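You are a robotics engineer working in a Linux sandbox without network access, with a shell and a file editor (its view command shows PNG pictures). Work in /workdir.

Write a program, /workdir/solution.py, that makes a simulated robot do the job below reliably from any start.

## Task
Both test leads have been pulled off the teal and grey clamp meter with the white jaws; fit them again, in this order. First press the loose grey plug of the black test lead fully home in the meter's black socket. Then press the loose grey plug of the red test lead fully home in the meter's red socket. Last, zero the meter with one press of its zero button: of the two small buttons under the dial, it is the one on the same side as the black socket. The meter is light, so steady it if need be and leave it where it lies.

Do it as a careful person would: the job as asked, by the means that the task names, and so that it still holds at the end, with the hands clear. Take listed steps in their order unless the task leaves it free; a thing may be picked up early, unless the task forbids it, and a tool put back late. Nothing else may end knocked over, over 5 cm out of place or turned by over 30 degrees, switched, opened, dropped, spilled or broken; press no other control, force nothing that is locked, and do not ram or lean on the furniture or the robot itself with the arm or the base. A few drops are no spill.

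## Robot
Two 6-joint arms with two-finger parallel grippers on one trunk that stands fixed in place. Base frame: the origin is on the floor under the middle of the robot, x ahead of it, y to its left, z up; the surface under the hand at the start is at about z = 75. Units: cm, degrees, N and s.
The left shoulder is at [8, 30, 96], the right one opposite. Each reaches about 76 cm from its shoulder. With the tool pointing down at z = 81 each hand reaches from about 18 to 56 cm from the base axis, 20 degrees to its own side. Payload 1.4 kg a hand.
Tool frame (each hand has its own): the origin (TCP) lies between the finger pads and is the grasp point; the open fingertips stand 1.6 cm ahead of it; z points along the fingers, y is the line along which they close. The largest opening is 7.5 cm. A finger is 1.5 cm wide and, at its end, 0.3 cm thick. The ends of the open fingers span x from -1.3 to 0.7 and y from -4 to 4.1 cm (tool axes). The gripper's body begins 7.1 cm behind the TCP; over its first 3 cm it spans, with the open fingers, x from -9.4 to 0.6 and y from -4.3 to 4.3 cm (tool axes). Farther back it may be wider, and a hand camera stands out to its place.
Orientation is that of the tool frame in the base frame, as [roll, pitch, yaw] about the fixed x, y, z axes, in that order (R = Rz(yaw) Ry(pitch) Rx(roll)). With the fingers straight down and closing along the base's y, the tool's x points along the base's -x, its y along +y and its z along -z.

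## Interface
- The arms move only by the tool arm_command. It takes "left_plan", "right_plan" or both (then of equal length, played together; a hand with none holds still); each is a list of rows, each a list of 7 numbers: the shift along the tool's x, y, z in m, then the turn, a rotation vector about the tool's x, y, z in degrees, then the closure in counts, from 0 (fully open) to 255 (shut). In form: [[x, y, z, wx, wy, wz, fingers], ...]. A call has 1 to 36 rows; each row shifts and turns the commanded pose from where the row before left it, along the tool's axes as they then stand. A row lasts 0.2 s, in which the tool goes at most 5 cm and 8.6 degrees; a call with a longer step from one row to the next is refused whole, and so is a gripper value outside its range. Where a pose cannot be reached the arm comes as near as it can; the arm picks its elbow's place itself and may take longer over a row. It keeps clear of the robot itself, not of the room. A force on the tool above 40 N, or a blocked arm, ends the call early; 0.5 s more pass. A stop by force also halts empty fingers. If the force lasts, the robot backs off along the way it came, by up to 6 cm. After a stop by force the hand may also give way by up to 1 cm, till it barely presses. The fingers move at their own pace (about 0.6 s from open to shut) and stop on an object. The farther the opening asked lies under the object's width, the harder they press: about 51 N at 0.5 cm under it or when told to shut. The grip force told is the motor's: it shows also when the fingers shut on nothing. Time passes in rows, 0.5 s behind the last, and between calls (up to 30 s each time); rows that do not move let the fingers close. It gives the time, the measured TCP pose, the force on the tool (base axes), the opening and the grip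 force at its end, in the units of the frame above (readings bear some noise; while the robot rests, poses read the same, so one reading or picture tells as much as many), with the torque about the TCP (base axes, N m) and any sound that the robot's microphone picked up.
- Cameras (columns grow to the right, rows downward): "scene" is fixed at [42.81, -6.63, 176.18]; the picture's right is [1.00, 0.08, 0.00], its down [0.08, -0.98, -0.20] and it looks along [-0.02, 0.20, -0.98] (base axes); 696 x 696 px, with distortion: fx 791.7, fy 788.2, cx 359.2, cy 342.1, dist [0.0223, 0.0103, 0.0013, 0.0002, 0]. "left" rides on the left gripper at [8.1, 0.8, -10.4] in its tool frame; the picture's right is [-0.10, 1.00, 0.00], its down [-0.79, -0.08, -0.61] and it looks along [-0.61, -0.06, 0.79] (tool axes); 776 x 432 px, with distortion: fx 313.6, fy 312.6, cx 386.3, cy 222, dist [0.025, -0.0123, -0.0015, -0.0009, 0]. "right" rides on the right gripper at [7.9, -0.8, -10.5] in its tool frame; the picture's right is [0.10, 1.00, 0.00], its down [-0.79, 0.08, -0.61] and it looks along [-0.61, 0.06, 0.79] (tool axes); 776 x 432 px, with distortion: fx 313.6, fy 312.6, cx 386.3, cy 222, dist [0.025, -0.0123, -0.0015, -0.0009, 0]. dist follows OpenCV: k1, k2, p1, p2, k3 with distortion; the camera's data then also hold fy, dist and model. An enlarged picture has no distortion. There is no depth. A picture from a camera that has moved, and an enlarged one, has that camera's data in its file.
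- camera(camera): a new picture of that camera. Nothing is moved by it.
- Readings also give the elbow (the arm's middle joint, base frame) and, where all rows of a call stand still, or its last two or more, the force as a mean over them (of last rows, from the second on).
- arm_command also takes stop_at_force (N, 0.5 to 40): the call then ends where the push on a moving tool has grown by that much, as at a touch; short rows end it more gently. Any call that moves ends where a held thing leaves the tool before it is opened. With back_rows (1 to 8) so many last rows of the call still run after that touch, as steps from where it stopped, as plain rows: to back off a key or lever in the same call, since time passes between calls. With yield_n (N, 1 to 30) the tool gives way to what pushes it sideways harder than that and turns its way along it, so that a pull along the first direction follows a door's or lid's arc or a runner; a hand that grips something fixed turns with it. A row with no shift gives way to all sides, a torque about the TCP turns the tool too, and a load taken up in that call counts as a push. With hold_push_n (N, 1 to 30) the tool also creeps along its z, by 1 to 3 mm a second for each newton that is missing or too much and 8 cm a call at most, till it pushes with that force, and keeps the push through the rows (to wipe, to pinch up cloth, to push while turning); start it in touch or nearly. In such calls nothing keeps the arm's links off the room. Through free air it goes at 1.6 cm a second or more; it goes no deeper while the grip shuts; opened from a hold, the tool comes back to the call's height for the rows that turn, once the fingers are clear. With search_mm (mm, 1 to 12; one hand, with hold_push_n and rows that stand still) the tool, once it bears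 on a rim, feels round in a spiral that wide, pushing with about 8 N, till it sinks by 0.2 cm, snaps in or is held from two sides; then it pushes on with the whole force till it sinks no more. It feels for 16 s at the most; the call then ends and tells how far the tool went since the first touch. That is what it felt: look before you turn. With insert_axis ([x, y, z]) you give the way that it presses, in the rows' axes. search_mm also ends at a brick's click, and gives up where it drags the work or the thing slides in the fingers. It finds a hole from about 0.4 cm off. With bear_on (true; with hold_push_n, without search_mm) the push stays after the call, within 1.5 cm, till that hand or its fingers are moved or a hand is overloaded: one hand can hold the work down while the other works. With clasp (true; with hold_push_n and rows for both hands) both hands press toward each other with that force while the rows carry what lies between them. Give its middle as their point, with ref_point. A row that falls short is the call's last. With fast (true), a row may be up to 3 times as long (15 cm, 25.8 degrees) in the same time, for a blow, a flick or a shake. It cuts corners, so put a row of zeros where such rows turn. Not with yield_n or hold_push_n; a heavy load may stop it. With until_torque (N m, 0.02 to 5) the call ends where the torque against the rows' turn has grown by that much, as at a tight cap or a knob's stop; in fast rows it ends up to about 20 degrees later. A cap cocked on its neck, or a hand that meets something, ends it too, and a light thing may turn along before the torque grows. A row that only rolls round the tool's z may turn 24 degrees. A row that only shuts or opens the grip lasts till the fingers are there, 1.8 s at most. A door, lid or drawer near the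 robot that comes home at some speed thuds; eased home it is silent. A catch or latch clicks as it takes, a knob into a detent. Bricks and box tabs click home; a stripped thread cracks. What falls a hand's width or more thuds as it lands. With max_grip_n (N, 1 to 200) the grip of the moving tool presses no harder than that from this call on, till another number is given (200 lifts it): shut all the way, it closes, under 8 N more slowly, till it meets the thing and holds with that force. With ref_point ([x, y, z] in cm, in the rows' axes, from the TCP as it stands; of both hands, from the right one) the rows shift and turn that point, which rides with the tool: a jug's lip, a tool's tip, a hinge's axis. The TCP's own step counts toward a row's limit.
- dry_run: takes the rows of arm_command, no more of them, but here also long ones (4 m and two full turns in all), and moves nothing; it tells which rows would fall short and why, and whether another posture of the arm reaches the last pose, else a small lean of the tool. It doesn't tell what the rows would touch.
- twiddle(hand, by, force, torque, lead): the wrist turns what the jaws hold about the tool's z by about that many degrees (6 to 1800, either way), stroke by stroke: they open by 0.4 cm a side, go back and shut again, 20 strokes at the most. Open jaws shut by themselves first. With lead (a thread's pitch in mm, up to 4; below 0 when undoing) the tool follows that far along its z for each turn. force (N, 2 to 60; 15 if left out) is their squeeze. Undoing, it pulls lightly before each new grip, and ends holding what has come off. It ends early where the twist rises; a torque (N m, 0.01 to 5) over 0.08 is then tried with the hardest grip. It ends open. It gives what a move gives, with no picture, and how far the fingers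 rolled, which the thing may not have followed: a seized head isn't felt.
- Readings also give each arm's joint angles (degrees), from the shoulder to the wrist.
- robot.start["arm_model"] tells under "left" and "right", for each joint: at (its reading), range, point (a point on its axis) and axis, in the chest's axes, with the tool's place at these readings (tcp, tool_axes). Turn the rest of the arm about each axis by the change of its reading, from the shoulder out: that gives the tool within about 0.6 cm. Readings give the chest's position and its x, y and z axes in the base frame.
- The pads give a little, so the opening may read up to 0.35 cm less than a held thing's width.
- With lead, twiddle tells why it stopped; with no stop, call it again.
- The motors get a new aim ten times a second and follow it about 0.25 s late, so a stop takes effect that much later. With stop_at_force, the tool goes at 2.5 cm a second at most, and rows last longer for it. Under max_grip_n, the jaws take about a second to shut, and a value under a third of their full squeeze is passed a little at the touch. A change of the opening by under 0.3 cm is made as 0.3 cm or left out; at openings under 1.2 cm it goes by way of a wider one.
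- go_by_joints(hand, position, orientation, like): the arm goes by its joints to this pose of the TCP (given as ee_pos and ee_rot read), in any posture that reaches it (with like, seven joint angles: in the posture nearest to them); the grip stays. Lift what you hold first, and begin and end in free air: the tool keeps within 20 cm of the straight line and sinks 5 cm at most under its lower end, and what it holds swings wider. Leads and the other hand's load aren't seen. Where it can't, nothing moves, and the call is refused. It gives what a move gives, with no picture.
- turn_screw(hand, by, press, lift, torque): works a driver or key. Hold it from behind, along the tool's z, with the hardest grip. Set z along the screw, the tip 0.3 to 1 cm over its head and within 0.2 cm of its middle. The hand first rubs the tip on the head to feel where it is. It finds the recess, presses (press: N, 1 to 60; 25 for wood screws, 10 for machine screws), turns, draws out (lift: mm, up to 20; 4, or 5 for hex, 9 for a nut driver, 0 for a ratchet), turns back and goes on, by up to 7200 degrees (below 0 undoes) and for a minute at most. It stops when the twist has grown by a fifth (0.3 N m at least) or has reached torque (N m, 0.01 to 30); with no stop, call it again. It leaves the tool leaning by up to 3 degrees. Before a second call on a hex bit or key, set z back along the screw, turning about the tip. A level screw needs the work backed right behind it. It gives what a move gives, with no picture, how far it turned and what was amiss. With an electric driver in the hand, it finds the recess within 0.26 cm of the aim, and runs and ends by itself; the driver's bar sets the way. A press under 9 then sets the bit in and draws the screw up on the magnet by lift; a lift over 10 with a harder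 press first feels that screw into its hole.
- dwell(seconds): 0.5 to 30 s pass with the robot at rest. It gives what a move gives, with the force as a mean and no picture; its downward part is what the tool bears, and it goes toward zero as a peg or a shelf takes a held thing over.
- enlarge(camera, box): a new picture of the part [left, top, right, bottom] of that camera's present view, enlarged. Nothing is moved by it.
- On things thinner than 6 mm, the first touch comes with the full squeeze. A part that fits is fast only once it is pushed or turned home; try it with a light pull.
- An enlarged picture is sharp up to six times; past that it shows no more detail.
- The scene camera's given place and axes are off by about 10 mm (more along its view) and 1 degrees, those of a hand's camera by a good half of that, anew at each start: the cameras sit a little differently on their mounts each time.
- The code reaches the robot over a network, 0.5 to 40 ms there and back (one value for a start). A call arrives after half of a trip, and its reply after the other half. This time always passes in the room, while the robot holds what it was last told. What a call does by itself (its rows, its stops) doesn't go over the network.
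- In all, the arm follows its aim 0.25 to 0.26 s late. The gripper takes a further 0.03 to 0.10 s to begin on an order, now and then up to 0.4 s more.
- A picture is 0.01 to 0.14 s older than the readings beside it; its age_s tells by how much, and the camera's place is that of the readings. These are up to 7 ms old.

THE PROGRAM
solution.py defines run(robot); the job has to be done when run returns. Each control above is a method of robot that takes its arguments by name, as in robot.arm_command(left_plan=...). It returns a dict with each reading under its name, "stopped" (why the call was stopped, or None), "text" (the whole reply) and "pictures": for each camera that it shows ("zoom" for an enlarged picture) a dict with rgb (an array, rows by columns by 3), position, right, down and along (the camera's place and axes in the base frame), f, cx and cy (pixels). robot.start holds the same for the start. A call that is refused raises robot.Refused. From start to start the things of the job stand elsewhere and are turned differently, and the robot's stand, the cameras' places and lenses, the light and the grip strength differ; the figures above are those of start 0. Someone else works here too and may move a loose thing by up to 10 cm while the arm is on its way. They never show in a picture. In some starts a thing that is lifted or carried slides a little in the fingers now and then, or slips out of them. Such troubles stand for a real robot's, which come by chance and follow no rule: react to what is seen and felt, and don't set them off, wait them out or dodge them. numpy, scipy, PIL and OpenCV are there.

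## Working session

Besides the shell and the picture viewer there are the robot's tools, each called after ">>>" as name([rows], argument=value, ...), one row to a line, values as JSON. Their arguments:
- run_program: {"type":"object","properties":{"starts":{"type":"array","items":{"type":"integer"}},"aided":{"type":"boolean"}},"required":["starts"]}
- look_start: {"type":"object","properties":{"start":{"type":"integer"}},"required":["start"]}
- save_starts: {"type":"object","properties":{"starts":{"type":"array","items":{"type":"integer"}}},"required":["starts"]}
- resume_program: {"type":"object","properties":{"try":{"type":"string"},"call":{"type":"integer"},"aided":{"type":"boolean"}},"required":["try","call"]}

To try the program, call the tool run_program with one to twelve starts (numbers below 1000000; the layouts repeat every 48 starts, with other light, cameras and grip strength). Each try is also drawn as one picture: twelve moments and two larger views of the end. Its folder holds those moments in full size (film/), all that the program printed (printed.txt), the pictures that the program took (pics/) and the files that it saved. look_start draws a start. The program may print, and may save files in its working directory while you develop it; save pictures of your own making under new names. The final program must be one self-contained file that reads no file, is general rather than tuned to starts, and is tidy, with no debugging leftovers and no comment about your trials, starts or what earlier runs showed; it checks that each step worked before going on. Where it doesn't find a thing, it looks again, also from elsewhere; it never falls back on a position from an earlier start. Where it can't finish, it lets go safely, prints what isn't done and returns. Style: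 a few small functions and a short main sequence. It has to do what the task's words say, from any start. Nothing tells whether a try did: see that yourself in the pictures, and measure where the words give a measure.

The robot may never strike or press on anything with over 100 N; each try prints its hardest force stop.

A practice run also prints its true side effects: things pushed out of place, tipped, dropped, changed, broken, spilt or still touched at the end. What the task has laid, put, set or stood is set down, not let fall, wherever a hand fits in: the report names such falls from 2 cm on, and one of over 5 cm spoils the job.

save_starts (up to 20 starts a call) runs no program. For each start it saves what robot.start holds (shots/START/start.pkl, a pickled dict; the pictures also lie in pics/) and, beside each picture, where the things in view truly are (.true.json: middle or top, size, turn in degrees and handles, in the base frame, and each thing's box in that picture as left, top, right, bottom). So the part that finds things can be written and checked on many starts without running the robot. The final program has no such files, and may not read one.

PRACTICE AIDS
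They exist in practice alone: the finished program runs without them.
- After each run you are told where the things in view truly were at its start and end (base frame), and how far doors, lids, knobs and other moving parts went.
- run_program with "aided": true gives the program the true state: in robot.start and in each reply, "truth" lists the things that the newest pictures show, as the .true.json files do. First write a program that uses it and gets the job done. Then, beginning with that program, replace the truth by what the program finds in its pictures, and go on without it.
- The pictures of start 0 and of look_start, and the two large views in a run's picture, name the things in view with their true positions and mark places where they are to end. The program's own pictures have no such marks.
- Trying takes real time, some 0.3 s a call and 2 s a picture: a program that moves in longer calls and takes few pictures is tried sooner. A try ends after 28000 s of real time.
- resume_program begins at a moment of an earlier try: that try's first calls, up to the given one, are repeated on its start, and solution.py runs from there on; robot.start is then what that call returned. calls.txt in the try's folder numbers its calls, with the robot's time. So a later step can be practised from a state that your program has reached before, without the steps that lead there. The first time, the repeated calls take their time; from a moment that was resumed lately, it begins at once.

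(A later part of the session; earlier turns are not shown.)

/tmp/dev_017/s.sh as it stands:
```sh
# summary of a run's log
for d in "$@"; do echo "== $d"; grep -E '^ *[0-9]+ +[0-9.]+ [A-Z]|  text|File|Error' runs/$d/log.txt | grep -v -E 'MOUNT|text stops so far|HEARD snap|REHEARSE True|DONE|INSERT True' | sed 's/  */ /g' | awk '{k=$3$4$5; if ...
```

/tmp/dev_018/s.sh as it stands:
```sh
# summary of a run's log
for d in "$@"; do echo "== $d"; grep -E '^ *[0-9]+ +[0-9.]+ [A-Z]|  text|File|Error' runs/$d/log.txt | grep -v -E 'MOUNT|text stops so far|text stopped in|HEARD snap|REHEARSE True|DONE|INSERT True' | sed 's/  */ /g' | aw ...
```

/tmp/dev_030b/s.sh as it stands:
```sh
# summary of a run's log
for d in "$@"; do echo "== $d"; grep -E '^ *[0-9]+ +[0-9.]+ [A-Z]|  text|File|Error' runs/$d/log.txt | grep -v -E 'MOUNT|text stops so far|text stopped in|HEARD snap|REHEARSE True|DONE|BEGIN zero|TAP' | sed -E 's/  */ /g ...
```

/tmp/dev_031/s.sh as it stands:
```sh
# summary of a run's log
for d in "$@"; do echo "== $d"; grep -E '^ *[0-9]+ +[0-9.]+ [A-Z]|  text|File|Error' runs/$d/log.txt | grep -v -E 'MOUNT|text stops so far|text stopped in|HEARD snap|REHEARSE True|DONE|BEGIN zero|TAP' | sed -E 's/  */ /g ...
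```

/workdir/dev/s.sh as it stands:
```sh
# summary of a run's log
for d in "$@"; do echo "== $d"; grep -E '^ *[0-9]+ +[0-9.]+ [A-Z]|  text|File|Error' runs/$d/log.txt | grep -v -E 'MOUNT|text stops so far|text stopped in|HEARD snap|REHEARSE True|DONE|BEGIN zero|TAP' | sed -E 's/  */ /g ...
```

```bash
cd /workdir; cat dev/p3_vision.py
```

```text
# ---------------------------------------------------------------- pictures

def wood_pixels(log):
    warm, green = log[..., 0] - log[..., 2], log[..., 1] - (log[..., 0] + log[..., 2]) / 2
    return (warm > 0.12) & (warm < 0.75) & (abs(green) < 0.12) & (log[..., 1] > 4.3), warm, green


def colour_cast(picture):
    """Gains that give the bench's wood the same hue in every camera."""
    wood, warm, green = wood_pixels(np.log(picture["rgb"] + 8.0))
    warm, green = np.median(warm[wood]) - 0.29, np.median(green[wood]) - 0.02
    return np.exp([-warm / 2, -green, warm / 2])


class View:
    """An enlarged picture, colour-balanced, with its pinhole camera, the outlines of what hides things, and parts that ride on them."""

    def __init__(self, picture, cast, fix):
        self.axes = np.array([picture["right"], picture["down"], picture["along"]]) @ fix[:3, :3].T
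        self.position = apply(fix, picture["position"])
        self.f, self.centre = picture["f"], np.array([picture["cx"], picture["cy"]])
        rgb = cv2.GaussianBlur(((picture["rgb"] + 8.0) * cast).astype(np.float32), (0, 0), 0.8)
        wood = wood_pixels(np.log(rgb[::3, ::3]))[0]
        self.rgb = rgb / (np.median(rgb[::3, ::3, 1][wood]) if wood.mean() > 0.05 else 170)
        self.size = np.array(rgb.shape[1::-1])
        self.hidden, self.riders = [], []

    def project(self, points):
        p = (points - self.position) @ self.axes.T
        return self.f * p[..., :2] / np.maximum(p[..., 2:], 0.5) + self.centre

    def scale(self, point):
        """Pixels per cm at a point."""
        return self.f / max((point - self.position) @ self.axes[2], 0.5)

    def on_level(self, pixel, height):
        ray = np.append((pixel - self.centre) / self.f, 1) @ self.axes
        return self.position + ray * (height - self.position[2]) / min(ray[2], -0.05)

    def sample(self, pixels):
        pixels = pixels.astype(np.float32)
        return cv2.remap(self.rgb, pixels[..., 0], pixels[..., 1], cv2.INTER_LINEAR, borderMode=cv2.BORDER_REPLICATE)

    def hull(self, pose, part):
        """Outline of a convex part: its vertex numbers and their pixels."""
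        pixels = self.project(apply(pose, part))
        order = cv2.convexHull(pixels.astype(np.float32), returnPoints=False)[:, 0]
        return order, pixels[order]

    def planes(self):
        planes = dict(colours(self.rgb), shade=ramp(np.log(self.rgb[..., 1]), 0, -2))
        for plane, polygon in product(planes.values(), self.hidden):
            cv2.fillConvexPoly(plane, np.round(polygon).astype(np.int32), 0)
        return planes


def colours(rgb):
    """How much each pixel looks grey, red, dark, teal and wooden, from 0 to 1."""
    r, g, b = np.moveaxis(np.log(rgb), -1, 0)
    warm, green = r - b, g - (r + b) / 2
    plain = ramp(warm, 0.12, 0.0) * ramp(warm, -0.75, -0.55) * ramp(abs(green), 0.16, 0.10)
    return {"grey": plain * ramp(g, -1.25, -0.9),
            "red": ramp(r - g, 0.25, 0.45),
            "black": ramp(np.maximum(r, g), -0.55, -0.95) * ramp(g - r, 0.55, 0.35),
            "teal": ramp(g - r, 0.3, 0.55) * ramp(b - g, 0.4, 0.25),
            "wood": ramp(warm, 0.05, 0.17) * ramp(r - g, 0.4, 0.28) * ramp(g, -0.9, -0.6)}


def outside(polygon, pixels):
    """Signed distance of pixels from a convex polygon, positive outside."""
    edges = np.roll(polygon, -1, 0) - polygon
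    normals = edges[:, ::-1] * [1, -1] / (norm(edges, axis=1)[:, None] + 1e-9)
    return (pixels @ normals.T - (polygon * normals).sum(1)).max(1)


def outline(view, pose, parts, name, step, covers=()):
    """Samples along the visible outline of one part: model points and outward normals in the picture."""
    order, polygon = view.hull(pose, parts[name])
    edges = np.roll(polygon, -1, 0) - polygon
    lengths = norm(edges, axis=1)
    ends = np.cumsum(lengths)
    scale = view.scale(apply(pose, parts[name].mean(0)))
    along = np.arange(step * scale / 2, ends[-1], step * scale)[:2000]
    k = np.searchsorted(ends, along)
    share = (1 - (ends[k] - along) / lengths[k])[:, None]
    points = parts[name][order[k]] * (1 - share) + parts[name][np.roll(order, -1)[k]] * share
    pixels = view.project(apply(pose, points))
    seen = ((pixels > 4) & (pixels < view.size - 5)).all(1)
    for cover in covers:
        seen &= outside(view.hull(pose, parts[cover])[1], pixels) > 0.02 * scale
    for cover in view.hidden + [view.hull(pose, part)[1] for part in view.riders]:
        seen &= outside(cover, pixels) > 0.06 * scale
    return points[seen], (edges[k][:, ::-1] * [1, -1] / lengths[k, None])[seen]


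def find_edges(view, pixels, normals, reach, rate):
    """Along each normal, the offset of the best edge within reach, and how good it is."""
    offsets = np.arange(-np.ceil(reach) - 4, np.ceil(reach) + 5)
    strip = view.sample(pixels[:, None] + offsets[:, None] * normals[:, None])
    inner, outer = strip[:, :-6], strip[:, 6:]
    slope = norm(strip[:, 4:-2] - strip[:, 2:-4], axis=-1)
    peak = np.zeros(slope.shape, bool)
    peak[:, 1:-1] = (slope[:, 1:-1] >= slope[:, :-2]) & (slope[:, 1:-1] > slope[:, 2:])
    worth = peak * rate(inner, outer) * slope / (slope + 0.12)
    k = (worth * np.exp(-0.5 * (offsets[3:-3] / reach) ** 2)).argmax(1).clip(1, slope.shape[1] - 2)
    rows = np.arange(len(k))
    before, at, after = slope[rows, k - 1], slope[rows, k], slope[rows, k + 1]
    return offsets[3:-3][k] + np.clip((after - before) / (4 * at - 2 * before - 2 * after + 1e-6), -0.5, 0.5), worth[rows, k]


def match(view, pose, model, reach):
    """Model outline points, their normals, the edges found for them and the weights of these."""
    found = []
    for points, normals, rate in model(view, pose):
        if len(points):
            pixels = view.project(apply(pose, points))
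            offsets, worth = find_edges(view, pixels, normals, reach, rate)
            found.append((points, normals, pixels + offsets[:, None] * normals, ramp(worth, 0.05, 0.3)))
    return [np.concatenate(column) for column in zip(*found)] if found else None


REACHES, LOOSE = (0.5, 0.4, 0.3, 0.2, 0.1, 0.05, 0.03), (3, 3, 3, 30, 30, 30)


def fit(view, pose, model, reaches, slack=LOOSE, prior=None):
    """Pull a model onto the picture's edges; gives the pose, the share of its outline found, and the count."""
    prior = pose if prior is None else prior
    scale = view.scale(pose[:3, 3])
    for reach in reaches:
        reach = max(reach * scale, 2.5)
        found = match(view, pose, model, reach)
        if found is None or found[3].sum() < 8:
            return pose, 0.0, 0
        points, normals, edges, weights = found

        def moved(step):
            return pose @ frame(step[:3], turn(step[3:]))

        def misses(T):
            return ((view.project(apply(T, points)) - edges) * normals).sum(1)

        def residuals(step):
            T = moved(step)
            drift = inv(prior) @ T
            miss = misses(T) / max(reach / 5, 0.6)
            return np.concatenate([np.sqrt(weights * np.log1p(miss ** 2)) * np.sign(miss),
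                                   np.append(drift[:3, 3], turn_of(drift[:3, :3])) / slack])

        pose = moved(least_squares(residuals, np.zeros(6), method="lm", x_scale=[1, 1, 1, 20, 20, 20], max_nfev=60).x)
    good = weights * (abs(misses(pose)) < max(1.2, 0.02 * scale))
    return pose, good.mean(), good.sum()


def contrast(channels, sign):
    """Rates edges that get brighter (sign 1) or darker (sign -1) toward the outside."""
    def rate(inner, outer):
        return ramp(sign * np.log(outer[..., channels].mean(-1) / inner[..., channels].mean(-1)), 0.05, 0.3)
    return rate


def unveiled(view, pose, points, normals, colour):
    """The samples of an outline that do not lie under a lead of this colour."""
    if not len(points):
        return points, normals
    across = np.array([[-0.45], [0], [0.45]]) * view.scale(pose[:3, 3]) * normals[:, None]
    inner, middle, outer = colours(view.sample(view.project(apply(pose, points))[:, None] + across))[colour].T
    keep = middle - np.maximum(inner, outer) < 0.6
    return points[keep], normals[keep]


def plug_model(colour, shaded=False):
    parts = PLUGS[colour]

    def body_edge(inner, outer):
        within, beyond = colours(inner), colours(outer)
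        return np.maximum(within["grey"] * (1 - 0.5 * beyond["grey"]), shaded * within["black"] * (1 - beyond["black"]) * contrast([0, 1, 2], 1)(inner, outer))

    def cap_edge(inner, outer):
        return contrast([1], 1)(inner, outer) * (1 - 0.7 * colours(inner)["grey"] * colours(outer)["grey"] * ramp(inner[..., 1], 0.5, 0.8))

    def model(view, pose):
        for name in BODY:
            yield *unveiled(view, pose, *outline(view, pose, parts, name, 0.07, [n for n in parts if n != name]), RIVAL[colour]), body_edge
        if angle(pose[:3, 2], view.position - apply(pose, parts["cap"].mean(0))) < 82:
            yield *outline(view, pose, parts, "cap", 0.06), cap_edge
    return model


def meter_model(view, pose):
    def on_panel(inner, outer):
        return contrast([1, 2], 1)(inner, outer) * colours(outer)["grey"]

    def panel_edge(inner, outer):
        return colours(inner)["grey"] * contrast([0], -1)(inner, outer) * ramp(np.log(outer[..., 1] / outer[..., 0]), 0.1, 0.3)

    for name in ("black", "red", "zero", "hold"):
        yield *outline(view, pose, METER, name, 0.08, ["dial"]), on_panel
    yield *outline(view, pose, METER, "dial", 0.3), on_panel
    yield *outline(view, pose, METER, "bezel", 0.3, ["dial"]), on_panel
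    yield *outline(view, pose, METER, "screen", 0.3, ["dial"]), contrast([1], -1)
    points, normals = outline(view, pose, METER, "panel", 0.15, ["dial", "zero", "hold"])
    keep = (points[:, 0] < 9.5) & ((points[:, 0] > -0.9) | (abs(points[:, 1]) < 1.8))
    yield points[keep], normals[keep], panel_edge


def finger_model(gap):
    parts = finger_parts(gap)

    def edge(inner, outer):
        return np.maximum(contrast([0], 1)(inner, outer), contrast([2], 1)(inner, outer)) * ramp(inner.max(-1), 0.75, 0.55)

    def model(view, pose):
        for name in parts:
            points, normals = outline(view, pose, parts, name, 0.06, [n for n in parts if n != name])
            keep = points[:, 2] > -1.6
            yield points[keep], normals[keep], edge
    return model


def stencils(polygons, size):
    """A function that draws the mask of some of these convex outlines."""
    def mask(*names, grow=0):
        drawn = np.zeros(size, np.uint8)
        for name in names:
            cv2.fillConvexPoly(drawn, cv2.convexHull(np.round(polygons[name] * 16).astype(np.int32)), 1, shift=4)
        return cv2.dilate(drawn, np.ones((3, 3), np.uint8), iterations=round(grow)).astype(np.float32)
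    return mask


def spread(mask, least=1):
    return mask / max(mask.sum(), least)


def peaks(area, pattern, apart):
    """Slide a pattern over an area; gives the score and the place of the two best matches."""
    scores = cv2.matchTemplate(area.astype(np.float32), np.dstack(list(pattern.values())).astype(np.float32), cv2.TM_CCORR)
    for _ in range(2):
        _, score, _, spot = cv2.minMaxLoc(scores)
        yield score, np.array(spot)
        cv2.circle(scores, spot, int(apart), -1, -1)


def on_floor(shade, width):
    """How much each pixel looks like a part of a wide, evenly dark area."""
    ground = cv2.medianBlur((255 * shade).astype(np.uint8), int(width) | 1) / 255
    return ramp(ground, 0.3, 0.38) * ramp(abs(shade - ground), 0.13, 0.07)


def plug_search(colour):
    def search(view, place, turns, radius):
        """For each attitude, the best scores and poses within radius of place, by the colours of the plug and around it."""
        density = 8 if radius < 8 else 5.6
        k, reach, half = density / view.scale(place), int(radius * density), int(5.5 * density)
        corner, planes = np.round((view.project(place) + 0.5) * k - 0.5) - reach, view.planes()
        area = cv2.resize(np.dstack([planes[name] for name in ("grey", "wood", colour, "shade")]), None, fx=k, fy=k, interpolation=cv2.INTER_AREA)
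        area = area[..., :3] + on_floor(area[..., 3], 7 * density)[..., None] * (Y - area[..., :3])
        area = cv2.warpAffine(area, np.column_stack([np.eye(2), half - corner]), (2 * (reach + half) + 1,) * 2)
        for R in turns:
            mask = stencils({name: (view.project(place + part @ R.T) - view.project(place)) * k + half for name, part in PLUGS[colour].items()}, (2 * half + 1,) * 2)
            cap = mask("cap") * (angle(R[:, 2], view.position - place) < 82)
            body, lead = spread(mask(*BODY) * (1 - cap)), mask("lead") * (1 - mask(*BODY))
            around = spread(mask(*BODY, grow=0.4 * density) * (1 - mask(*PLUGS[colour])))
            pattern = {"grey": 0.7 * body - 0.5 * around, "wood": 0.5 * around - 0.4 * body,
                       colour: 0.3 * spread(cap, density ** 2 / 5) + 0.3 * spread(lead, density ** 2 / 8) - 0.5 * body}
            for score, spot in peaks(area, pattern, 3 * density):
                yield score, frame(view.on_level((corner + spot + 0.5) / k - 0.5, place[2]), R)
    return search


def detail(image):
    return cv2.GaussianBlur(image, (0, 0), 0.8) - cv2.GaussianBlur(image, (0, 0), 2.5)


def meter_search(view, place, turns, radius):
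    """For each attitude and height, the best scores and poses within radius of place, by the picture as it falls on the face's plane."""
    density, corner, size = 5, np.array([-2.4, -3.2]), (33, 82)
    mask = stencils({name: (part[:, :2] - corner) * density for name, part in dict(METER, case=block((-2.2, 12), (-3, 3), (0,))).items()}, size)
    dark = mask("black", "zero", "hold", "dial")
    face, marks = spread(mask("panel") * (1 - dark) * (1 - mask("red", "bezel"))), detail(1.5 * mask("screen") - mask("bezel") - dark)
    pattern = {"grey": 0.4 * face - 0.2 * spread(dark), "teal": 0.4 * spread(mask("case") * (1 - mask("panel"))) - 0.4 * face,
               "red": 0.3 * spread(mask("red")) - 0.3 * face, "black": 0.15 * spread(mask("black")) + 0.15 * spread(mask("dial")) - 0.3 * face,
               "light": 0.7 * marks / abs(marks).sum()}
    planes = dict(view.planes(), light=np.log(view.rgb.max(-1)))
    planes = [cv2.blur(planes[name], (int(view.scale(place) / 8 + 1),) * 2) for name in pattern]
    reach, distance = int(radius * density), norm(view.position - place)
    lattice = np.dstack(np.meshgrid(np.arange(-reach, size[1] + reach), np.arange(-reach, size[0] + reach), 0)) / density + [*corner, 0]
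    for R, level in product(turns, range(-int(60 / distance), int(60 / distance) + 1)):
        pose = frame(place + level * distance / 20 * Z, R)
        pixels = view.project(apply(pose, lattice)).astype(np.float32)
        *area, light = (cv2.remap(plane, pixels, None, cv2.INTER_LINEAR) for plane in planes)
        for score, spot in peaks(np.dstack([*area, np.clip(detail(light) / 0.1, -1, 1)]), pattern, 3 * density):
            yield score, pose @ frame(np.append(spot - reach, 0) / density)


def likeliest(found):
    return [pose for _, pose in sorted(found, key=lambda pair: -pair[0])]


def attitudes(yaws, rolls=(0,), pitches=(0,)):
    yaw, roll, pitch = grid(yaws, rolls, pitches)
    return spin(yaw, Z) @ spin(pitch, Y) @ spin(roll, X)


class Thing(NamedTuple):
    """How a thing is recognised: a coarse colour pattern finds it, an outline model gives its pose if the least share of it shows."""
    name: str
    search: Callable
    attitudes: list
    model: Callable
    corners: np.ndarray
    height: float
    least: float


RESTING, HANGING = attitudes(range(0, 360, 15), range(-80, 81, 20)), attitudes(range(0, 360, 15), range(-60, 61, 30), (30, 55, 80))
THE_METER = Thing("meter", meter_search, [attitudes(range(0, 360, 5))], meter_model, block((-1.5, 7), (-2.5, 2.5), (0,)), TABLE + 3.1, 0.5)
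THE_PLUG = {colour: Thing(colour, plug_search(colour), [RESTING, HANGING], plug_model(colour),
                          np.vstack([parts["barrel"][::4], parts["tail"][::4]]), TABLE, 0.6) for colour, parts in PLUGS.items()}
LEAD_STEP = 0.7


def best_fit(view, model, guesses, reaches=REACHES, **options):
    return max((fit(view, guess, model, reaches, **options) for guess in guesses), key=lambda result: result[1] * result[2])


def wears_colour(view, colour, plug):
    """Whether the cap and the lead of a plug have this colour."""
    parts = PLUGS[colour]
    spots = np.vstack([0.5 * (parts[name] + parts[name].mean(0))[::8] for name in ("cap", "lead")])
    return (colours(view.sample(view.project(apply(plug, spots))[None]))["red"].mean() > 0.3) == (colour == "red")


def trace_lead(view, colour, plug):
    """Follow a lead from its plug for as long as it shows; gives its points and how clearly each one shows."""
    r, g, _ = np.moveaxis(np.log(view.rgb), -1, 0)
    plane = (r - g if colour == "red" else -np.maximum(r, g) - colours(view.rgb)["teal"]).astype(np.float32)
    neck, end = view.project(apply(plug, block((0, PLUG_SIZES[colour][3]), (0,), (PLUG_SIZES[colour][1],))))
    paths, headings, scores = np.array([[[*end, 1]]]), np.radians([bearing(end - neck)]), np.zeros(1)
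    best, bends, scale = (0, paths[0]), np.radians(np.arange(-24, 25, 6)), view.scale(plug[:3, 3])
    for _ in range(60):
        parents, bend = np.repeat(np.arange(len(scores)), len(bends)), np.tile(bends, len(scores))
        headings = headings[parents] + bend
        ahead = np.column_stack([np.cos(headings), np.sin(headings)]) * scale
        tips = paths[parents, -1, :2] + LEAD_STEP * ahead
        across = (tips[:, None] + np.array([[-0.45], [0], [0.45]]) * (ahead[:, None, ::-1] * [1, -1])).astype(np.float32)
        left, middle, right = cv2.remap(plane, across[..., 0], across[..., 1], cv2.INTER_LINEAR, borderMode=cv2.BORDER_REPLICATE).T
        marks = np.column_stack([tips, ramp(middle - np.maximum(left, right), 0.05, 0.45)])
        scores = scores[parents] + marks[:, 2] - 0.35 - 2 * bend ** 2
        order = np.argsort(-scores)
        cells = np.round(np.column_stack([tips / scale / 0.15, headings / 0.2]))[order]
        keep = order[np.sort(np.unique(cells, axis=0, return_index=True)[1])[:150]]
        paths, headings, scores = np.concatenate([paths[parents[keep]], marks[keep, None]], 1), headings[keep], scores[keep]
        best = max(best, (scores[0], paths[0]), key=lambda pair: pair[0])
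    return np.array([view.on_level(mark[:2], TABLE + 1.2) for mark in best[1]]), best[1][:, 2]


def bare_spots(view):
    """Places on the bench with nothing thicker than a lead around them."""
    places = block(np.arange(24, 56, 2), np.arange(-30, 31, 2), (TABLE,))
    scale = view.scale(places.mean(0))
    wood = cv2.blur(colours(view.rgb)["wood"], (int(1.5 * scale),) * 2) > 0.45
    room = cv2.distanceTransform(wood.astype(np.uint8), cv2.DIST_L2, 5) / scale
    columns, rows = np.clip(view.project(places), 0, view.size - 1).astype(int).T
    return places[room[rows, columns] >= min(5.5, room[rows, columns].max() - 1)]


class Link:
    """The robot's controls, with a record of what its microphone has picked up."""

    def __init__(self, robot):
        self.robot, self.start, self.sounds = robot, robot.start, ""

    def call(self, control, **arguments):
        try:
            reply = getattr(self.robot, control)(**arguments)
        except self.robot.Refused as refusal:
            raise Trouble(f"the robot refused: {refusal}")
        self.sounds += " " + str(reply.get("heard") or "")
        return reply


class Camera:
    """A camera that takes enlarged pictures of given places and finds things in them."""

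    def __init__(self, link, name):
        picture = link.start["pictures"][name]
        self.link, self.name, self.cast = link, name, colour_cast(picture)
        self.size, self.f, self.centre = np.array(picture["rgb"].shape[1::-1]), picture["f"], np.array([picture["cx"], picture["cy"]])
        self.told = frame(picture["position"], np.array([picture["right"], picture["down"], picture["along"]]).T)
        self.fix, self.hidden = np.eye(4), []

    def look(self, points, margin, covers=(), riders=()):
        local = apply(inv(self.fix @ self.told), points)
        depth = np.maximum(local[:, 2:], 3)
        pixels, margin = self.f * local[:, :2] / depth + self.centre, margin * self.f / np.median(depth)
        low, high = pixels.min(0) - margin, pixels.max(0) + margin
        half = self.size / 2 * np.clip(((high - low) / self.size).max(), 1 / 6, 1)
        middle = np.clip((low + high) / 2, half, self.size - half)
        reply = self.link.call("enlarge", camera=self.name, box=[int(round(v)) for v in (*(middle - half), *(middle + half))])
        view = View(reply["pictures"]["zoom"], self.cast, self.fix)
        view.hidden, view.riders = [view.hull(np.eye(4), part)[1] for part in (*self.hidden, *covers)], riders
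        return view

    def recognise(self, thing, guess, radius, covers=(), riders=(), turns=()):
        """The thing's pose if it lies within radius of the guess, turned about as guessed or as in turns; else None."""
        view = self.look(apply(guess, thing.corners), radius, covers, riders)
        nods, yaws = grid((-7, 0, 7), range(-12, 13, 4))
        found = likeliest(thing.search(view, guess[:3, 3], [*spin(nods, view.axes[0]) @ guess[:3, :3] @ spin(yaws, Z), *turns], radius))[:5]
        pose, share, count = best_fit(view, thing.model, [guess, frame(found[0][:3, 3], guess[:3, :3])] + found)
        return pose if share > thing.least and count > 40 and (thing is THE_METER or wears_colour(view, thing.name, pose)) else None

    def follow(self, thing, guess, covers=(), riders=()):
        """The pose of a thing that is known to within a few millimetres, or None; if much is hidden, it is looked for all around first."""
        view = self.look(apply(guess, thing.corners), 0.8, covers, riders)
        for reaches, slack in (REACHES, LOOSE), (REACHES[2:], (0.3, 0.3, 0.3, 3, 3, 3)):
            pose, share, count = best_fit(view, thing.model, [guess], reaches, slack=slack)
            if share > thing.least + 0.1 and count > 40:
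                return pose
        found = self.recognise(thing, guess, 4, covers, riders)
        return pose if found is None and share > 0.4 and count > 30 else found

    def hunt(self, thing, xs, ys, radius, covers=(), riders=()):
        """Go over a grid of cells, then look closely at the likeliest places; gives the thing's pose or None."""
        views = [(self.look(cell + block((-radius, radius), (-radius, radius), (0,)), 3, covers), cell) for cell in block(xs, ys, (thing.height,))]
        for turns in thing.attitudes:
            tried = []
            for guess in likeliest(pair for view, cell in views for pair in thing.search(view, cell, turns[::2], 1.45 * radius)):
                if len(tried) < 8 and all(norm(guess[:3, 3] - place) > 3 for place in tried):
                    tried.append(guess[:3, 3])
                    pose = self.recognise(thing, guess, 2.5, covers, riders, () if thing is THE_METER else turns)
                    if pose is not None:
                        return pose
        return None
```

```bash
cd /workdir; ls runs | grep 033; W=260 N=90 sh dev/s.sh 033_start141 033_start137 | grep -v -E 'REHEARSE|SURVEY'
```

```text
033_start101
033_start106
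033_start113
033_start124
033_start130
033_start132
033_start137
033_start138
033_start140
033_start141
033_start143
033_start99
== 033_start141

22 PLUG black [35.92 -8.83 75.01] h9 ease -158 
27 GRASP right seat [34.07 -8.58 74.92] h10 cost 18.6 flip 0 h10 t27 r-1 right 0 | 34 TAKEN 0.99 | 41 CARRY yaw -120 sl0 h-32 t30 r-1 | 57 PRESS 17 | 62 INSERT True
76 PLUG red [ 50.29 -17.85 75.02] h-88 ease -50 
78 GRASP right lay down [ 48.28 -16.69 74.08] h-88 cost 85.0 flip 1 h92 t11 r0 right 0 | 86 TAKEN 0.97
89 PRINT AGAIN: the plug has to be put down and taken anew. | 89 BEGIN lay_down
112 PLUG red [ 43.7 -17.08 75.08] h-55 ease -100 
114 GRASP right lay down [ 41.52 -16.59 75.4 ] h-54 cost 87.5 flip 0 h-54 t8 r-4 right 10 | 120 TAKEN 0.99
123 PRINT AGAIN: the plug has to be put down and taken anew. | 123 BEGIN lay_down
146 PLUG red [ 52.24 -18.4 75.05] h-68 ease -75 
148 GRASP right lay down [ 50.21 -17.83 75.33] h-66 cost 89.4 flip 0 h-66 t41 r-7 right 0 | 154 TAKEN 0.99
157 PRINT AGAIN: the plug has to be put down and taken anew. | 157 BEGIN lay_down
180 PLUG red [ 49.8 -13.11 75.07] h-76 ease -69 
182 GRASP left lay down [ 47.3 -14.7 75.94] h-76 cost 88.7 flip 0 h-77 t38 r5 right 10 | 189 TAKEN 0.99
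192 PRINT AGAIN: the plug has to be put down and taken anew. | 192 BEGIN lay_down
215 PLUG red [ 44.69 -18.01 75.02] h-86 ease -71 
217 GRASP right lay down [ 42.48 -17.88 74.71] h-85 cost 87.6 flip 1 h95 t44 r4 right 0 | 224 TAKEN 0.99
227 PRINT AGAIN: the plug has to be put down and taken anew. | 227 BEGIN lay_down
251 PLUG red [ 45.76 -10.87 75.08] h-83 ease -75 
253 GRASP left lay down [ 43.35 -12.17 75.89] h-83 cost 92.3 flip 0 h-83 t37 r-6 right 0
256 LATE
== 033_start137

24 PLUG black [52.2 5.98 75.02] h-134 free 8 ease -64 lacks 19 
26 GRASP right seat [50.35 7.72 76.41] h-137 cost 11.5 flip 1 h43 t37 r2 right 0 | 35 TAKEN 0.99 | 37 BEGIN draw_lead
63 PRINT AGAIN: the other hand has no room to steady the meter. | 63 BEGIN lay_down
83 PLUG black [47.58 9.23 75.03] h-117 free 10 ease -77 lacks 20 
85 GRASP left seat [45.4 9.4 75.12] h-115 cost 20.9 flip 0 h-115 t43 r-4 right 0 | 91 TAKEN 0.99 | 93 BEGIN draw_lead | 115 CARRY yaw 180 sl0 h-6 t46 r0 | 128 PRESS 17 | 131 PRESS 22 | 152 PRESS 17 | 155 PRESS 22
158 STOPPED stopped in row 20 (left hand): the arm was blocked; the commanded pose is now the measured one
158 PRINT AGAIN: the left arm has stopped in row 20 (left hand): the arm was blocked; the commanded pose is now the measured one. | 159 BEGIN lay_down
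183 PLUG black [40.02 10.39 75.54] h-82 ease -124 
185 PRINT AGAIN: the plug is not where it was.
197 PLUG black [40.02 10.39 75.54] h-82 ease -124 
199 GRASP right hand over [38.13 11.28 76.33] h-85 cost 33.1 flip 1 h95 t37 r-0 right 0 | 206 TAKEN 0.54 | 209 BEGIN hand_over | 231 TAKEN 0.99 | 239 CARRY yaw 126 sl4 h-68 t37 r-3 | 253 PRESS 17 | 276 PRESS 17
301 LATE
```

```bash
cd /workdir; W=260 N=90 sh dev/s.sh 033_start106 033_start113 033_start132 | grep -v -E 'REHEARSE|SURVEY'; cat dev/t20.py; cat dev/t59.py
```

```text
== 033_start106

24 PLUG black [44.07 20.55 75.04] h148 ease 17 
26 GRASP left lay down [43.97 20.19 75. ] h147 cost 58.4 flip 1 h-33 t11 r-2 right 0 | 33 TAKEN 0.99
36 PRINT AGAIN: the plug has to be put down and taken anew. | 37 BEGIN lay_down
60 PLUG black [36.59 16.17 75.44] h151 ease 41 
62 GRASP right hand over [37.36 16.9 76.63] h153 cost 47.2 flip 0 h155 t-1 r-10 right 0 | 70 TAKEN 0.59 | 73 BEGIN hand_over
79 PRINT AGAIN: the plug is not where it was. | 81 BEGIN lay_down
103 PLUG black [40.21 19.6 75.21] h-42 ease 135 
105 GRASP left seat [40.81 18.46 74.71] h-43 cost 31.2 flip 0 h-42 t39 r-19 right 20 | 119 TAKEN 0.99 | 126 CARRY yaw 138 sl4 h-42 t47 r-1
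130 PRINT AGAIN: the meter is not where it was. | 130 BEGIN lay_down
153 PLUG black [39.66 26.81 75.15] h-40 ease -186 
155 GRASP left seat [40.04 26.29 74.66] h-41 cost 38.0 flip 0 h-47 t27 r21 right 0 | 161 TAKEN 0.99 | 168 CARRY yaw 168 sl4 h-12 t48 r1 | 188 PRESS 17 | 193 INSERT True
206 PLUG red [36.49 19.33 75.11] h-167 ease -23  CROSSED
208 GRASP left seat [36.63 18.95 74.76] h-168 cost 60.5 flip 1 h12 t45 r-4 right 10 | 212 TAKEN 0.99 | 219 CARRY yaw -30 sl4 h-32 t39 r1 | 234 PRESS 17 | 240 INSERT True
257 LATE
== 033_start113

26 PLUG black [28.86 -6. 75.03] h5 ease -134  CROSSED
28 GRASP right seat [28.54 -8.16 75.23] h4 cost 22.4 flip 0 h3 t-6 r1 right 0 | 37 TAKEN 1.0 | 44 CARRY yaw 156 sl0 h137 t3 r2
96 PRINT AGAIN: the target has turned. | 97 BEGIN lay_down
148 PLUG black [37.37 -3.71 75.53] h71 ease -205 
150 GRASP left hand over [37.33 -5.77 75.95] h71 cost 31.1 flip 1 h-109 t40 r-0 right 0 | 161 TAKEN 0.49 | 164 BEGIN hand_over | 175 TAKEN 0.99 | 183 CARRY yaw 90 sl0 h72 t44 r5 | 196 PRESS 17 | 201 INSERT True
215 PLUG red [36.81 -5.38 75.07] h-5 free 5 ease -180 lacks 10 
217 GRASP right seat [36.48 -7.35 75.58] h-6 cost 14.2 flip 0 h-8 t-6 r7 right 0 | 224 TAKEN 0.94 | 226 BEGIN draw_lead | 247 CARRY yaw -60 sl4 h-79 t1 r-4 | 263 PRESS 17 | 268 INSERT True
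271 LATE
== 033_start132

22 PLUG black [40.73 -5.74 75.18] h-5 ease -139 
24 GRASP left seat [41.76 -5.58 75.85] h-4 cost 12.3 flip 0 h-8 t30 r17 right 10 | 33 TAKEN 0.99 | 40 CARRY yaw 174 sl0 h-96 t48 r-0 | 53 PRESS 17 | 59 INSERT True
73 PLUG red [31.64 -9.59 75.06] h144 ease 34 
75 GRASP right seat [ 32.95 -10.95 75.31] h146 cost 17.5 flip 1 h-34 t29 r-3 right 10 | 81 TAKEN 0.99
88 PRINT AGAIN: the socket is out of reach with this grasp. | 88 BEGIN lay_down
114 PLUG red [ 30.73 -13.97 75.23] h171 ease 58  CROSSED
118 GRASP right lay down [ 31.35 -14.73 75.45] h174 cost 68.4 flip 1 h-6 t-6 r0 right 0 | 124 TAKEN 0.52
127 PRINT AGAIN: the plug has to be put down and taken anew. | 127 BEGIN lay_down
149 PLUG red [ 34.58 -14.46 75.17] h-180 ease 48 
151 GRASP right seat [ 35.31 -15.43 74.22] h-178 cost 29.5 flip 1 h2 t22 r-4 right 28 | 157 TAKEN 0.97
161 PRINT AGAIN: the socket is out of reach with this grasp. | 161 BEGIN lay_down
184 PLUG red [ 33.06 -15.57 75.21] h174 ease 55  CROSSED
191 GRASP left seat [ 34. -15.57 76.33] h175 cost 69.9 flip 1 h-6 t33 r-10 right 28 | 201 TAKEN 0.97 | 208 CARRY yaw 12 sl4 h-80 t33 r2 | 222 PRESS 17 | 227 INSERT True
# offline planner over all layouts
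exec(open('/workdir/dev/dbg.py').read())
S={**pickle.load(open('dev/scene0.pkl','rb')),**pickle.load(open('dev/scene1.pkl','rb'))}
class B:
    def __init__(s,m): s.meter=m; s.seated={}; s.failed=[]; s.meters={k:m for k in SHOULDER}; s.arms={k:type('A',(),{'drift':0*Z}) for k in SHOULDER}
    def solids(s,m): return meter_solids(m)+[x for c,seat in s.seated.items() for x in plug_solids(c,m@seat)]
    def doubt(s,k,T): return 0
    def failures(s,k): return 0
def tl(T): return np.degrees(np.arcsin(-T[2,0]))
for s in map(int,sys.argv[1:]):
    q,cast,o=S[s]; v=View(q,cast,np.eye(4)); b=B(o['meter']); b.spots=bare_spots(v); line=f'{s:2d}'; t0=time.time()
    for c in PLUGS:
        P=o[c].copy(); P[2,3]+=TABLE-apply(P,THE_PLUG[c].corners)[:,2].min(); lead=read_lead(v,c,P,b.meter); b.hindrance=hindrance(b,c,lead); b.detour=detour_cost(b,c,lead)
        line+=f' | {c[0]} l{angle(P[:3,2],Z):.0f} e{lead.ease:.0f} D{b.detour:.0f}'; sides=list(SHOULDER); nb=None
        if lead.free<99: line+=f' PIN{lead.free:.0f}/{lacking(c,lead):.0f}'
        sides=[choose_puller(b,c,P,lead)] if lacking(c,lead)>0 else list(SHOULDER)
        G=grasps(b,c,{k:P for k in sides},lead)
        if not G: line+=' NONE'; continue
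        g=G[0]; line+=f' {g.cost:.0f} {g.side[0]} {g.sequel[:4]} t{tl(P@g.tool):.0f} r{degrees_between(g.tool,g.shut):.0f}'; side=g.side; held=inv(g.shut); st=heading_of(P@g.shut)[None]+lead.ease
        if lacking(c,lead)>0:
            cost,hold,wait,sh=choose_pull(b,side,c,held,shifted(P,first_lift(P,lead)),lead); line+=f' PULL {cost:.0f} x{hold[0,3]:.0f} turn{degrees_between(wait,P@g.shut):.0f} {sh[:3,3].round()}'
        if g.sequel=='hand over':
            cost,pl,take=choose_meeting(b,g.side,c,held,lead,st[0]); side=OTHER[side]; st=turned_with(st,pl@inv(held),pl,take); held=inv(take); line+=f' M{cost:.0f} f{int(take[0,0]>0)}'
        cost,seat=cheapest(seat_costs(b,side,c,held[None],lead,st),SEATS[c]); b.seated[c]=seat
        line+=f' seat {cost:.0f} y{bearing(seat[:3,0]):.0f} t{tl(b.meter@seat@inv(held)):.0f} f{int(held[0,0]>0)} b{st[0]-heading_of(b.meter@seat@inv(held)):.0f}'
    cost,p,side=min(((*choose_press(b,sd),sd) for sd in SHOULDER),key=lambda t:t[0])
    print(line,f'| z {cost:.0f} {side[0]} t{tl(b.meter@p):.0f} {time.time()-t0:.0f}s',flush=True)
import re
exec(open('dev/show.py').read().split("if __name__")[0])
class B:
    def __init__(s,m): s.meter=m; s.seated={}; s.failed=[]; s.meters={k:m for k in SHOULDER}; s.hindrance=0
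    def doubt(s,k,T): return 0
    def failures(s,k): return 0
def case(run,n,yaw,meter,side,n_meter=None):
    V=views(run); l=V[n]; f=max(l['fits'],key=lambda f:f[2]*f[3]); held=inv(l['pose'])@l['fits'][0][1]
    if n_meter: meter=V[n_meter]['fits'][-1][1]
    b=B(meter); b.seated={'black':frame(SOCKETS['black']+SEATED*Z,spin(yaw,Z))}
    seats=SEATS['red']; poses=seats@inv(held)
    print(run,'tool in plug',inv(held)[:3,3],inv(held)[:3,2],inv(held)[:3,1])
    lee=leeway(side,meter@poses); lee2=leeway(side,shifted(meter@poses,6*Z))
    sol=bench_top(meter[2,3]-3.1)+meter_solids(meter); oth=plug_solids('black',b.seated['black'])
    tails=balls(apply(seats,np.outer(range(1,7),X)+PLUG_SIZES['red'][1]*Z),0.5)
    for k in range(60):
        if lee[k]>-3: print(f'  y{bearing(seats[k,:3,0]):.0f} lee {lee[k]:.0f} {lee2[k]:.0f} fing-meter {clearance(fingers(meter@poses[k],1.7),sol):.2f} fing-black {clearance(fingers(poses[k],1.4),oth):.2f} tail {clearance(tails[k],oth):.2f}')
case('033_start140',90,96,frame((55.9,-7.15,78.4),spin(85,Z)),'right')
case('033_start132',88,174,None,'right',87)
```

```bash
cd /workdir; grep -E 'SURVEY|fit (left|right) meter' runs/033_start141/log.txt | head -20; sed -n 1,30p dev/show.py; cat dev/dbg.py; python3 dev/t20.py 45 44 36 10 41 17
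```

```text
 13   9.9 SURVEY [58.31 -8.04 78.1 ] z[-0.01  0.02  1.  ] h92 [] False
 40  59.0  fit right meter [56.23 -7.68 78.62] z[-0.    0.05  1.  ] h93 0.84 388 moved [-0.24  0.11  0.61] 2
 44  63.4  fit right meter [56.07 -7.41 78.6 ] z[-0.01  0.05  1.  ] h93 0.80 264 moved [-0.15  0.26 -0.03] 0
 47  65.0  fit right meter [56.05 -7.33 78.62] z[-0.01  0.05  1.  ] h93 0.81 266 moved [-0.02  0.08  0.02] 0
 50  66.9  fit right meter [56.   -7.29 78.61] z[-0.01  0.05  1.  ] h93 0.78 233 moved [-0.05  0.04 -0.01] 0
 53  68.2  fit right meter [56.03 -7.29 78.63] z[-0.01  0.05  1.  ] h93 0.79 214 moved [0.03 0.01 0.02] 0
 56  69.9  fit right meter [56.11 -7.24 78.61] z[-0.01  0.05  1.  ] h93 0.75 194 moved [ 0.08  0.05 -0.02] 0
 59  77.3  fit right meter [56.16 -7.3  78.67] z[-0.01  0.05  1.  ] h93 0.74 188 moved [ 0.05 -0.06  0.05] 0
 67  91.0 SURVEY [58.4 -8.  78.1] z[-0.01  0.01  1.  ] h92 ['black'] False
103 154.8 SURVEY [58.4 -8.  78.1] z[-0.01  0.01  1.  ] h93 ['black'] False
137 213.2 SURVEY [58.4 -8.  78.1] z[-0.01  0.01  1.  ] h92 ['black'] False
171 269.2 SURVEY [58.4 -8.  78.1] z[-0.01  0.01  1.  ] h92 ['black'] False
206 327.0 SURVEY [58.4 -8.  78.1] z[-0.01  0.01  1.  ] h92 ['black'] False
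242 387.6 SURVEY [58.4 -8.  78.1] z[-0.01  0.01  1.  ] h92 ['black'] False
exec(open('/workdir/dev/dbg.py').read())
def getview(l):
    p=dict(l['pic']); p['rgb']=cv2.imdecode(p['rgb'],1)
    v=View(p,l['cast'],l['fix']); v.hidden=list(l['hidden']); v.riders=l.get('riders',[]); v.raw=p['rgb']
    return v
def logof(run): return pickle.load(open(glob.glob(f'/workdir/runs/{run}/log.pkl')[0],'rb'))
def views(run): return {l['n']:l for l in logof(run) if l['tag']=='view'}
def picture(l,marks=True):
    v=getview(l); im=np.ascontiguousarray(v.raw[...,::-1])
    if marks:
        for kind,pose,*_ in l['fits']:
            draw(v,pose,meter_model if kind=='meter' else finger_model(l['gap']) if kind=='finger' else plug_model(kind,True),im)
        for h in v.hidden: cv2.polylines(im,[np.round(h).astype(np.int32)],True,(255,200,0),1)
    return im
if __name__=='__main__' and len(sys.argv)>1:
    raw='-r' in sys.argv; args=[a for a in sys.argv[1:] if a!='-r']; ims=[]; labs=[]
    for a in args:
        if not a.isdigit(): run=a; V=views(a); continue
        n=min(V,key=lambda k:abs(k-int(a))); ims.append(picture(V[n],not raw)); labs.append(f'{run} {n}')
    c=2 if len(ims)<=4 else 3
    sheet(ims,c,776 if c==2 else 600,'a',labs)
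import pickle,json,time,sys,glob
for n in ('p1_geom','p2_shapes','p3_vision','p4_arm','p5_plan','sheet'): exec(open(f'/workdir/dev/{n}.py').read())
np.set_printoptions(precision=2, suppress=True, linewidth=170)
def load(p):
    j=json.load(open(p+'.json')); j={k:(np.array(v) if isinstance(v,list) else v) for k,v in j.items()}; j['rgb']=cv2.imread(p+'.png')[...,::-1].copy(); return j
def undist(p):
    K=np.array([[p['f'],0,p['cx']],[0,p['fy'],p['cy']],[0,0,1]]); K2=K.copy(); K2[1,1]=p['f']
    q=dict(p); q['rgb']=cv2.undistort(p['rgb'],K,np.array(p['dist']),None,K2); return q
def pose_of(r,hand): return frame(r[hand+'_ee_pos'],Rotation.from_euler('xyz',r[hand+'_ee_rot'],degrees=True).as_matrix())
def draw(view,pose,model,im=None,reach=3):
    if im is None: im=np.ascontiguousarray(np.clip(view.rgb[...,::-1]*165,0,255).astype(np.uint8))
    f=match(view,pose,model,reach)
    if f is None: return im
    P,N,E,W=f; uv=view.project(apply(pose,P)); m=abs(((uv-E)*N).sum(1))
    for p,w,e in zip(uv,W,m): cv2.circle(im,(int(p[0]*16),int(p[1]*16)),18,(0,255,0) if w>.5 and e<1.3 else (0,0,255),-1,cv2.LINE_AA,4)
    return im

def bundle(items,params,free,make,model_of,install,reaches=(5,4,3,2.5,2.5),dof=6,prior=None,sig=None):
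    """items: [view,pose,key]; make(params,key)->parts; install(params) sets globals"""
    from scipy.sparse import lil_matrix
    p0=dict(params)
    for reach in reaches:
        install(params); D=[]
        for v,pose,key in items:
            TRACE.clear(); f=match(v,pose,model_of(key),reach); D.append((f,list(TRACE)))
        def res(x,raw=False):
            p=dict(params); p.update(zip(free,x[:len(free)])); out=[]; cache={}
            for i,((v,pose,key),(f,tr)) in enumerate(zip(items,D)):
                if key not in cache: cache[key]=make(p,key)
                parts=cache[key]; s=np.zeros(6); s[:dof]=x[len(free)+dof*i:len(free)+dof*i+dof]
                P=np.vstack([parts[n][a]*(1-w)+parts[n][b]*w for n,a,b,w in tr])
                m=((v.project(apply(pose@frame(s[:3],turn(s[3:]*10)),P))-f[2])*f[1]).sum(1)
                out.append(m[f[3]>.5] if raw else np.sqrt(f[3]*np.log1p((m/max(reach/4,.5))**2))*np.sign(m))
            if not raw: out.append([(p[k]-p0[k])/(sig or {}).get(k,0.3) for k in free])
            return np.concatenate(out)
        x0=np.r_[[params[k] for k in free],np.zeros(dof*len(items))]
        r=least_squares(res,x0,method='lm',max_nfev=15*len(x0))
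        x=r.x; e=res(x,True); params.update(zip(free,map(float,x[:len(free)])))
        for i,it in enumerate(items):
            s=np.zeros(6); s[:dof]=x[len(free)+dof*i:len(free)+dof*i+dof]; it[1]=it[1]@frame(s[:3],turn(s[3:]*10))
    install(params)
    sd=np.sqrt(np.diag(np.linalg.pinv(r.jac.T@r.jac)))[:len(free)]
    print('median miss',np.median(abs(e)),{k:(round(params[k],3),round(float(s),3)) for k,s in zip(free,sd)})
    return params
45 | b l0 e-145 D39 39 l lay  t-0 r0 seat 126 y138 t5 f0 b-0 | r l0 e-64 D55 20 r seat t35 r0 seat 20 y168 t30 f1 b-53 | z 3 r t22 17s
44 | b l0 e-180 D40 PIN14/1 9 r seat t25 r0 PULL 22 x18 turn25 [-3.  3.  3.] seat 2 y108 t24 f1 b-60 | r l20 e-38 D64 34 r seat t35 r20 seat 28 y168 t34 f1 b-84 | z 4 r t23 19s
36 | b l20 e-129 D38 14 l seat t42 r0 seat 12 y174 t47 f0 b-34 | r l0 e29 D53 19 r seat t30 r0 seat 17 y180 t28 f1 b-91 | z 2 r t18 12s
10 | b l0 e26 D54 54 l lay  t10 r0 seat 127 y84 t10 f1 b-88 | r l0 e98 D56 46 l seat t40 r0 seat 45 y-18 t42 f1 b26 | z 9 l t40 18s
41 | b l0 e-62 D48 PIN8/20 15 r seat t35 r0 PULL 20 x7 turn37 [ 19. -23.   7.] seat 14 y60 t36 f1 b-74 | r l0 e61 D55 29 r seat t35 r0 seat 26 y-168 t36 f0 b171 | z 4 r t25 24s
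17 | b l0 e-128 D41 32 r seat t-0 r0 seat 29 y162 t2 f0 b-272 | r l0 e-175 D41 PIN5/9 9 r seat t-0 r0 PULL 9 x1 turn74 [-11.  -4.  10.] seat 9 y-60 t-2 f0 b-67 | z 2 r t18 24s
```

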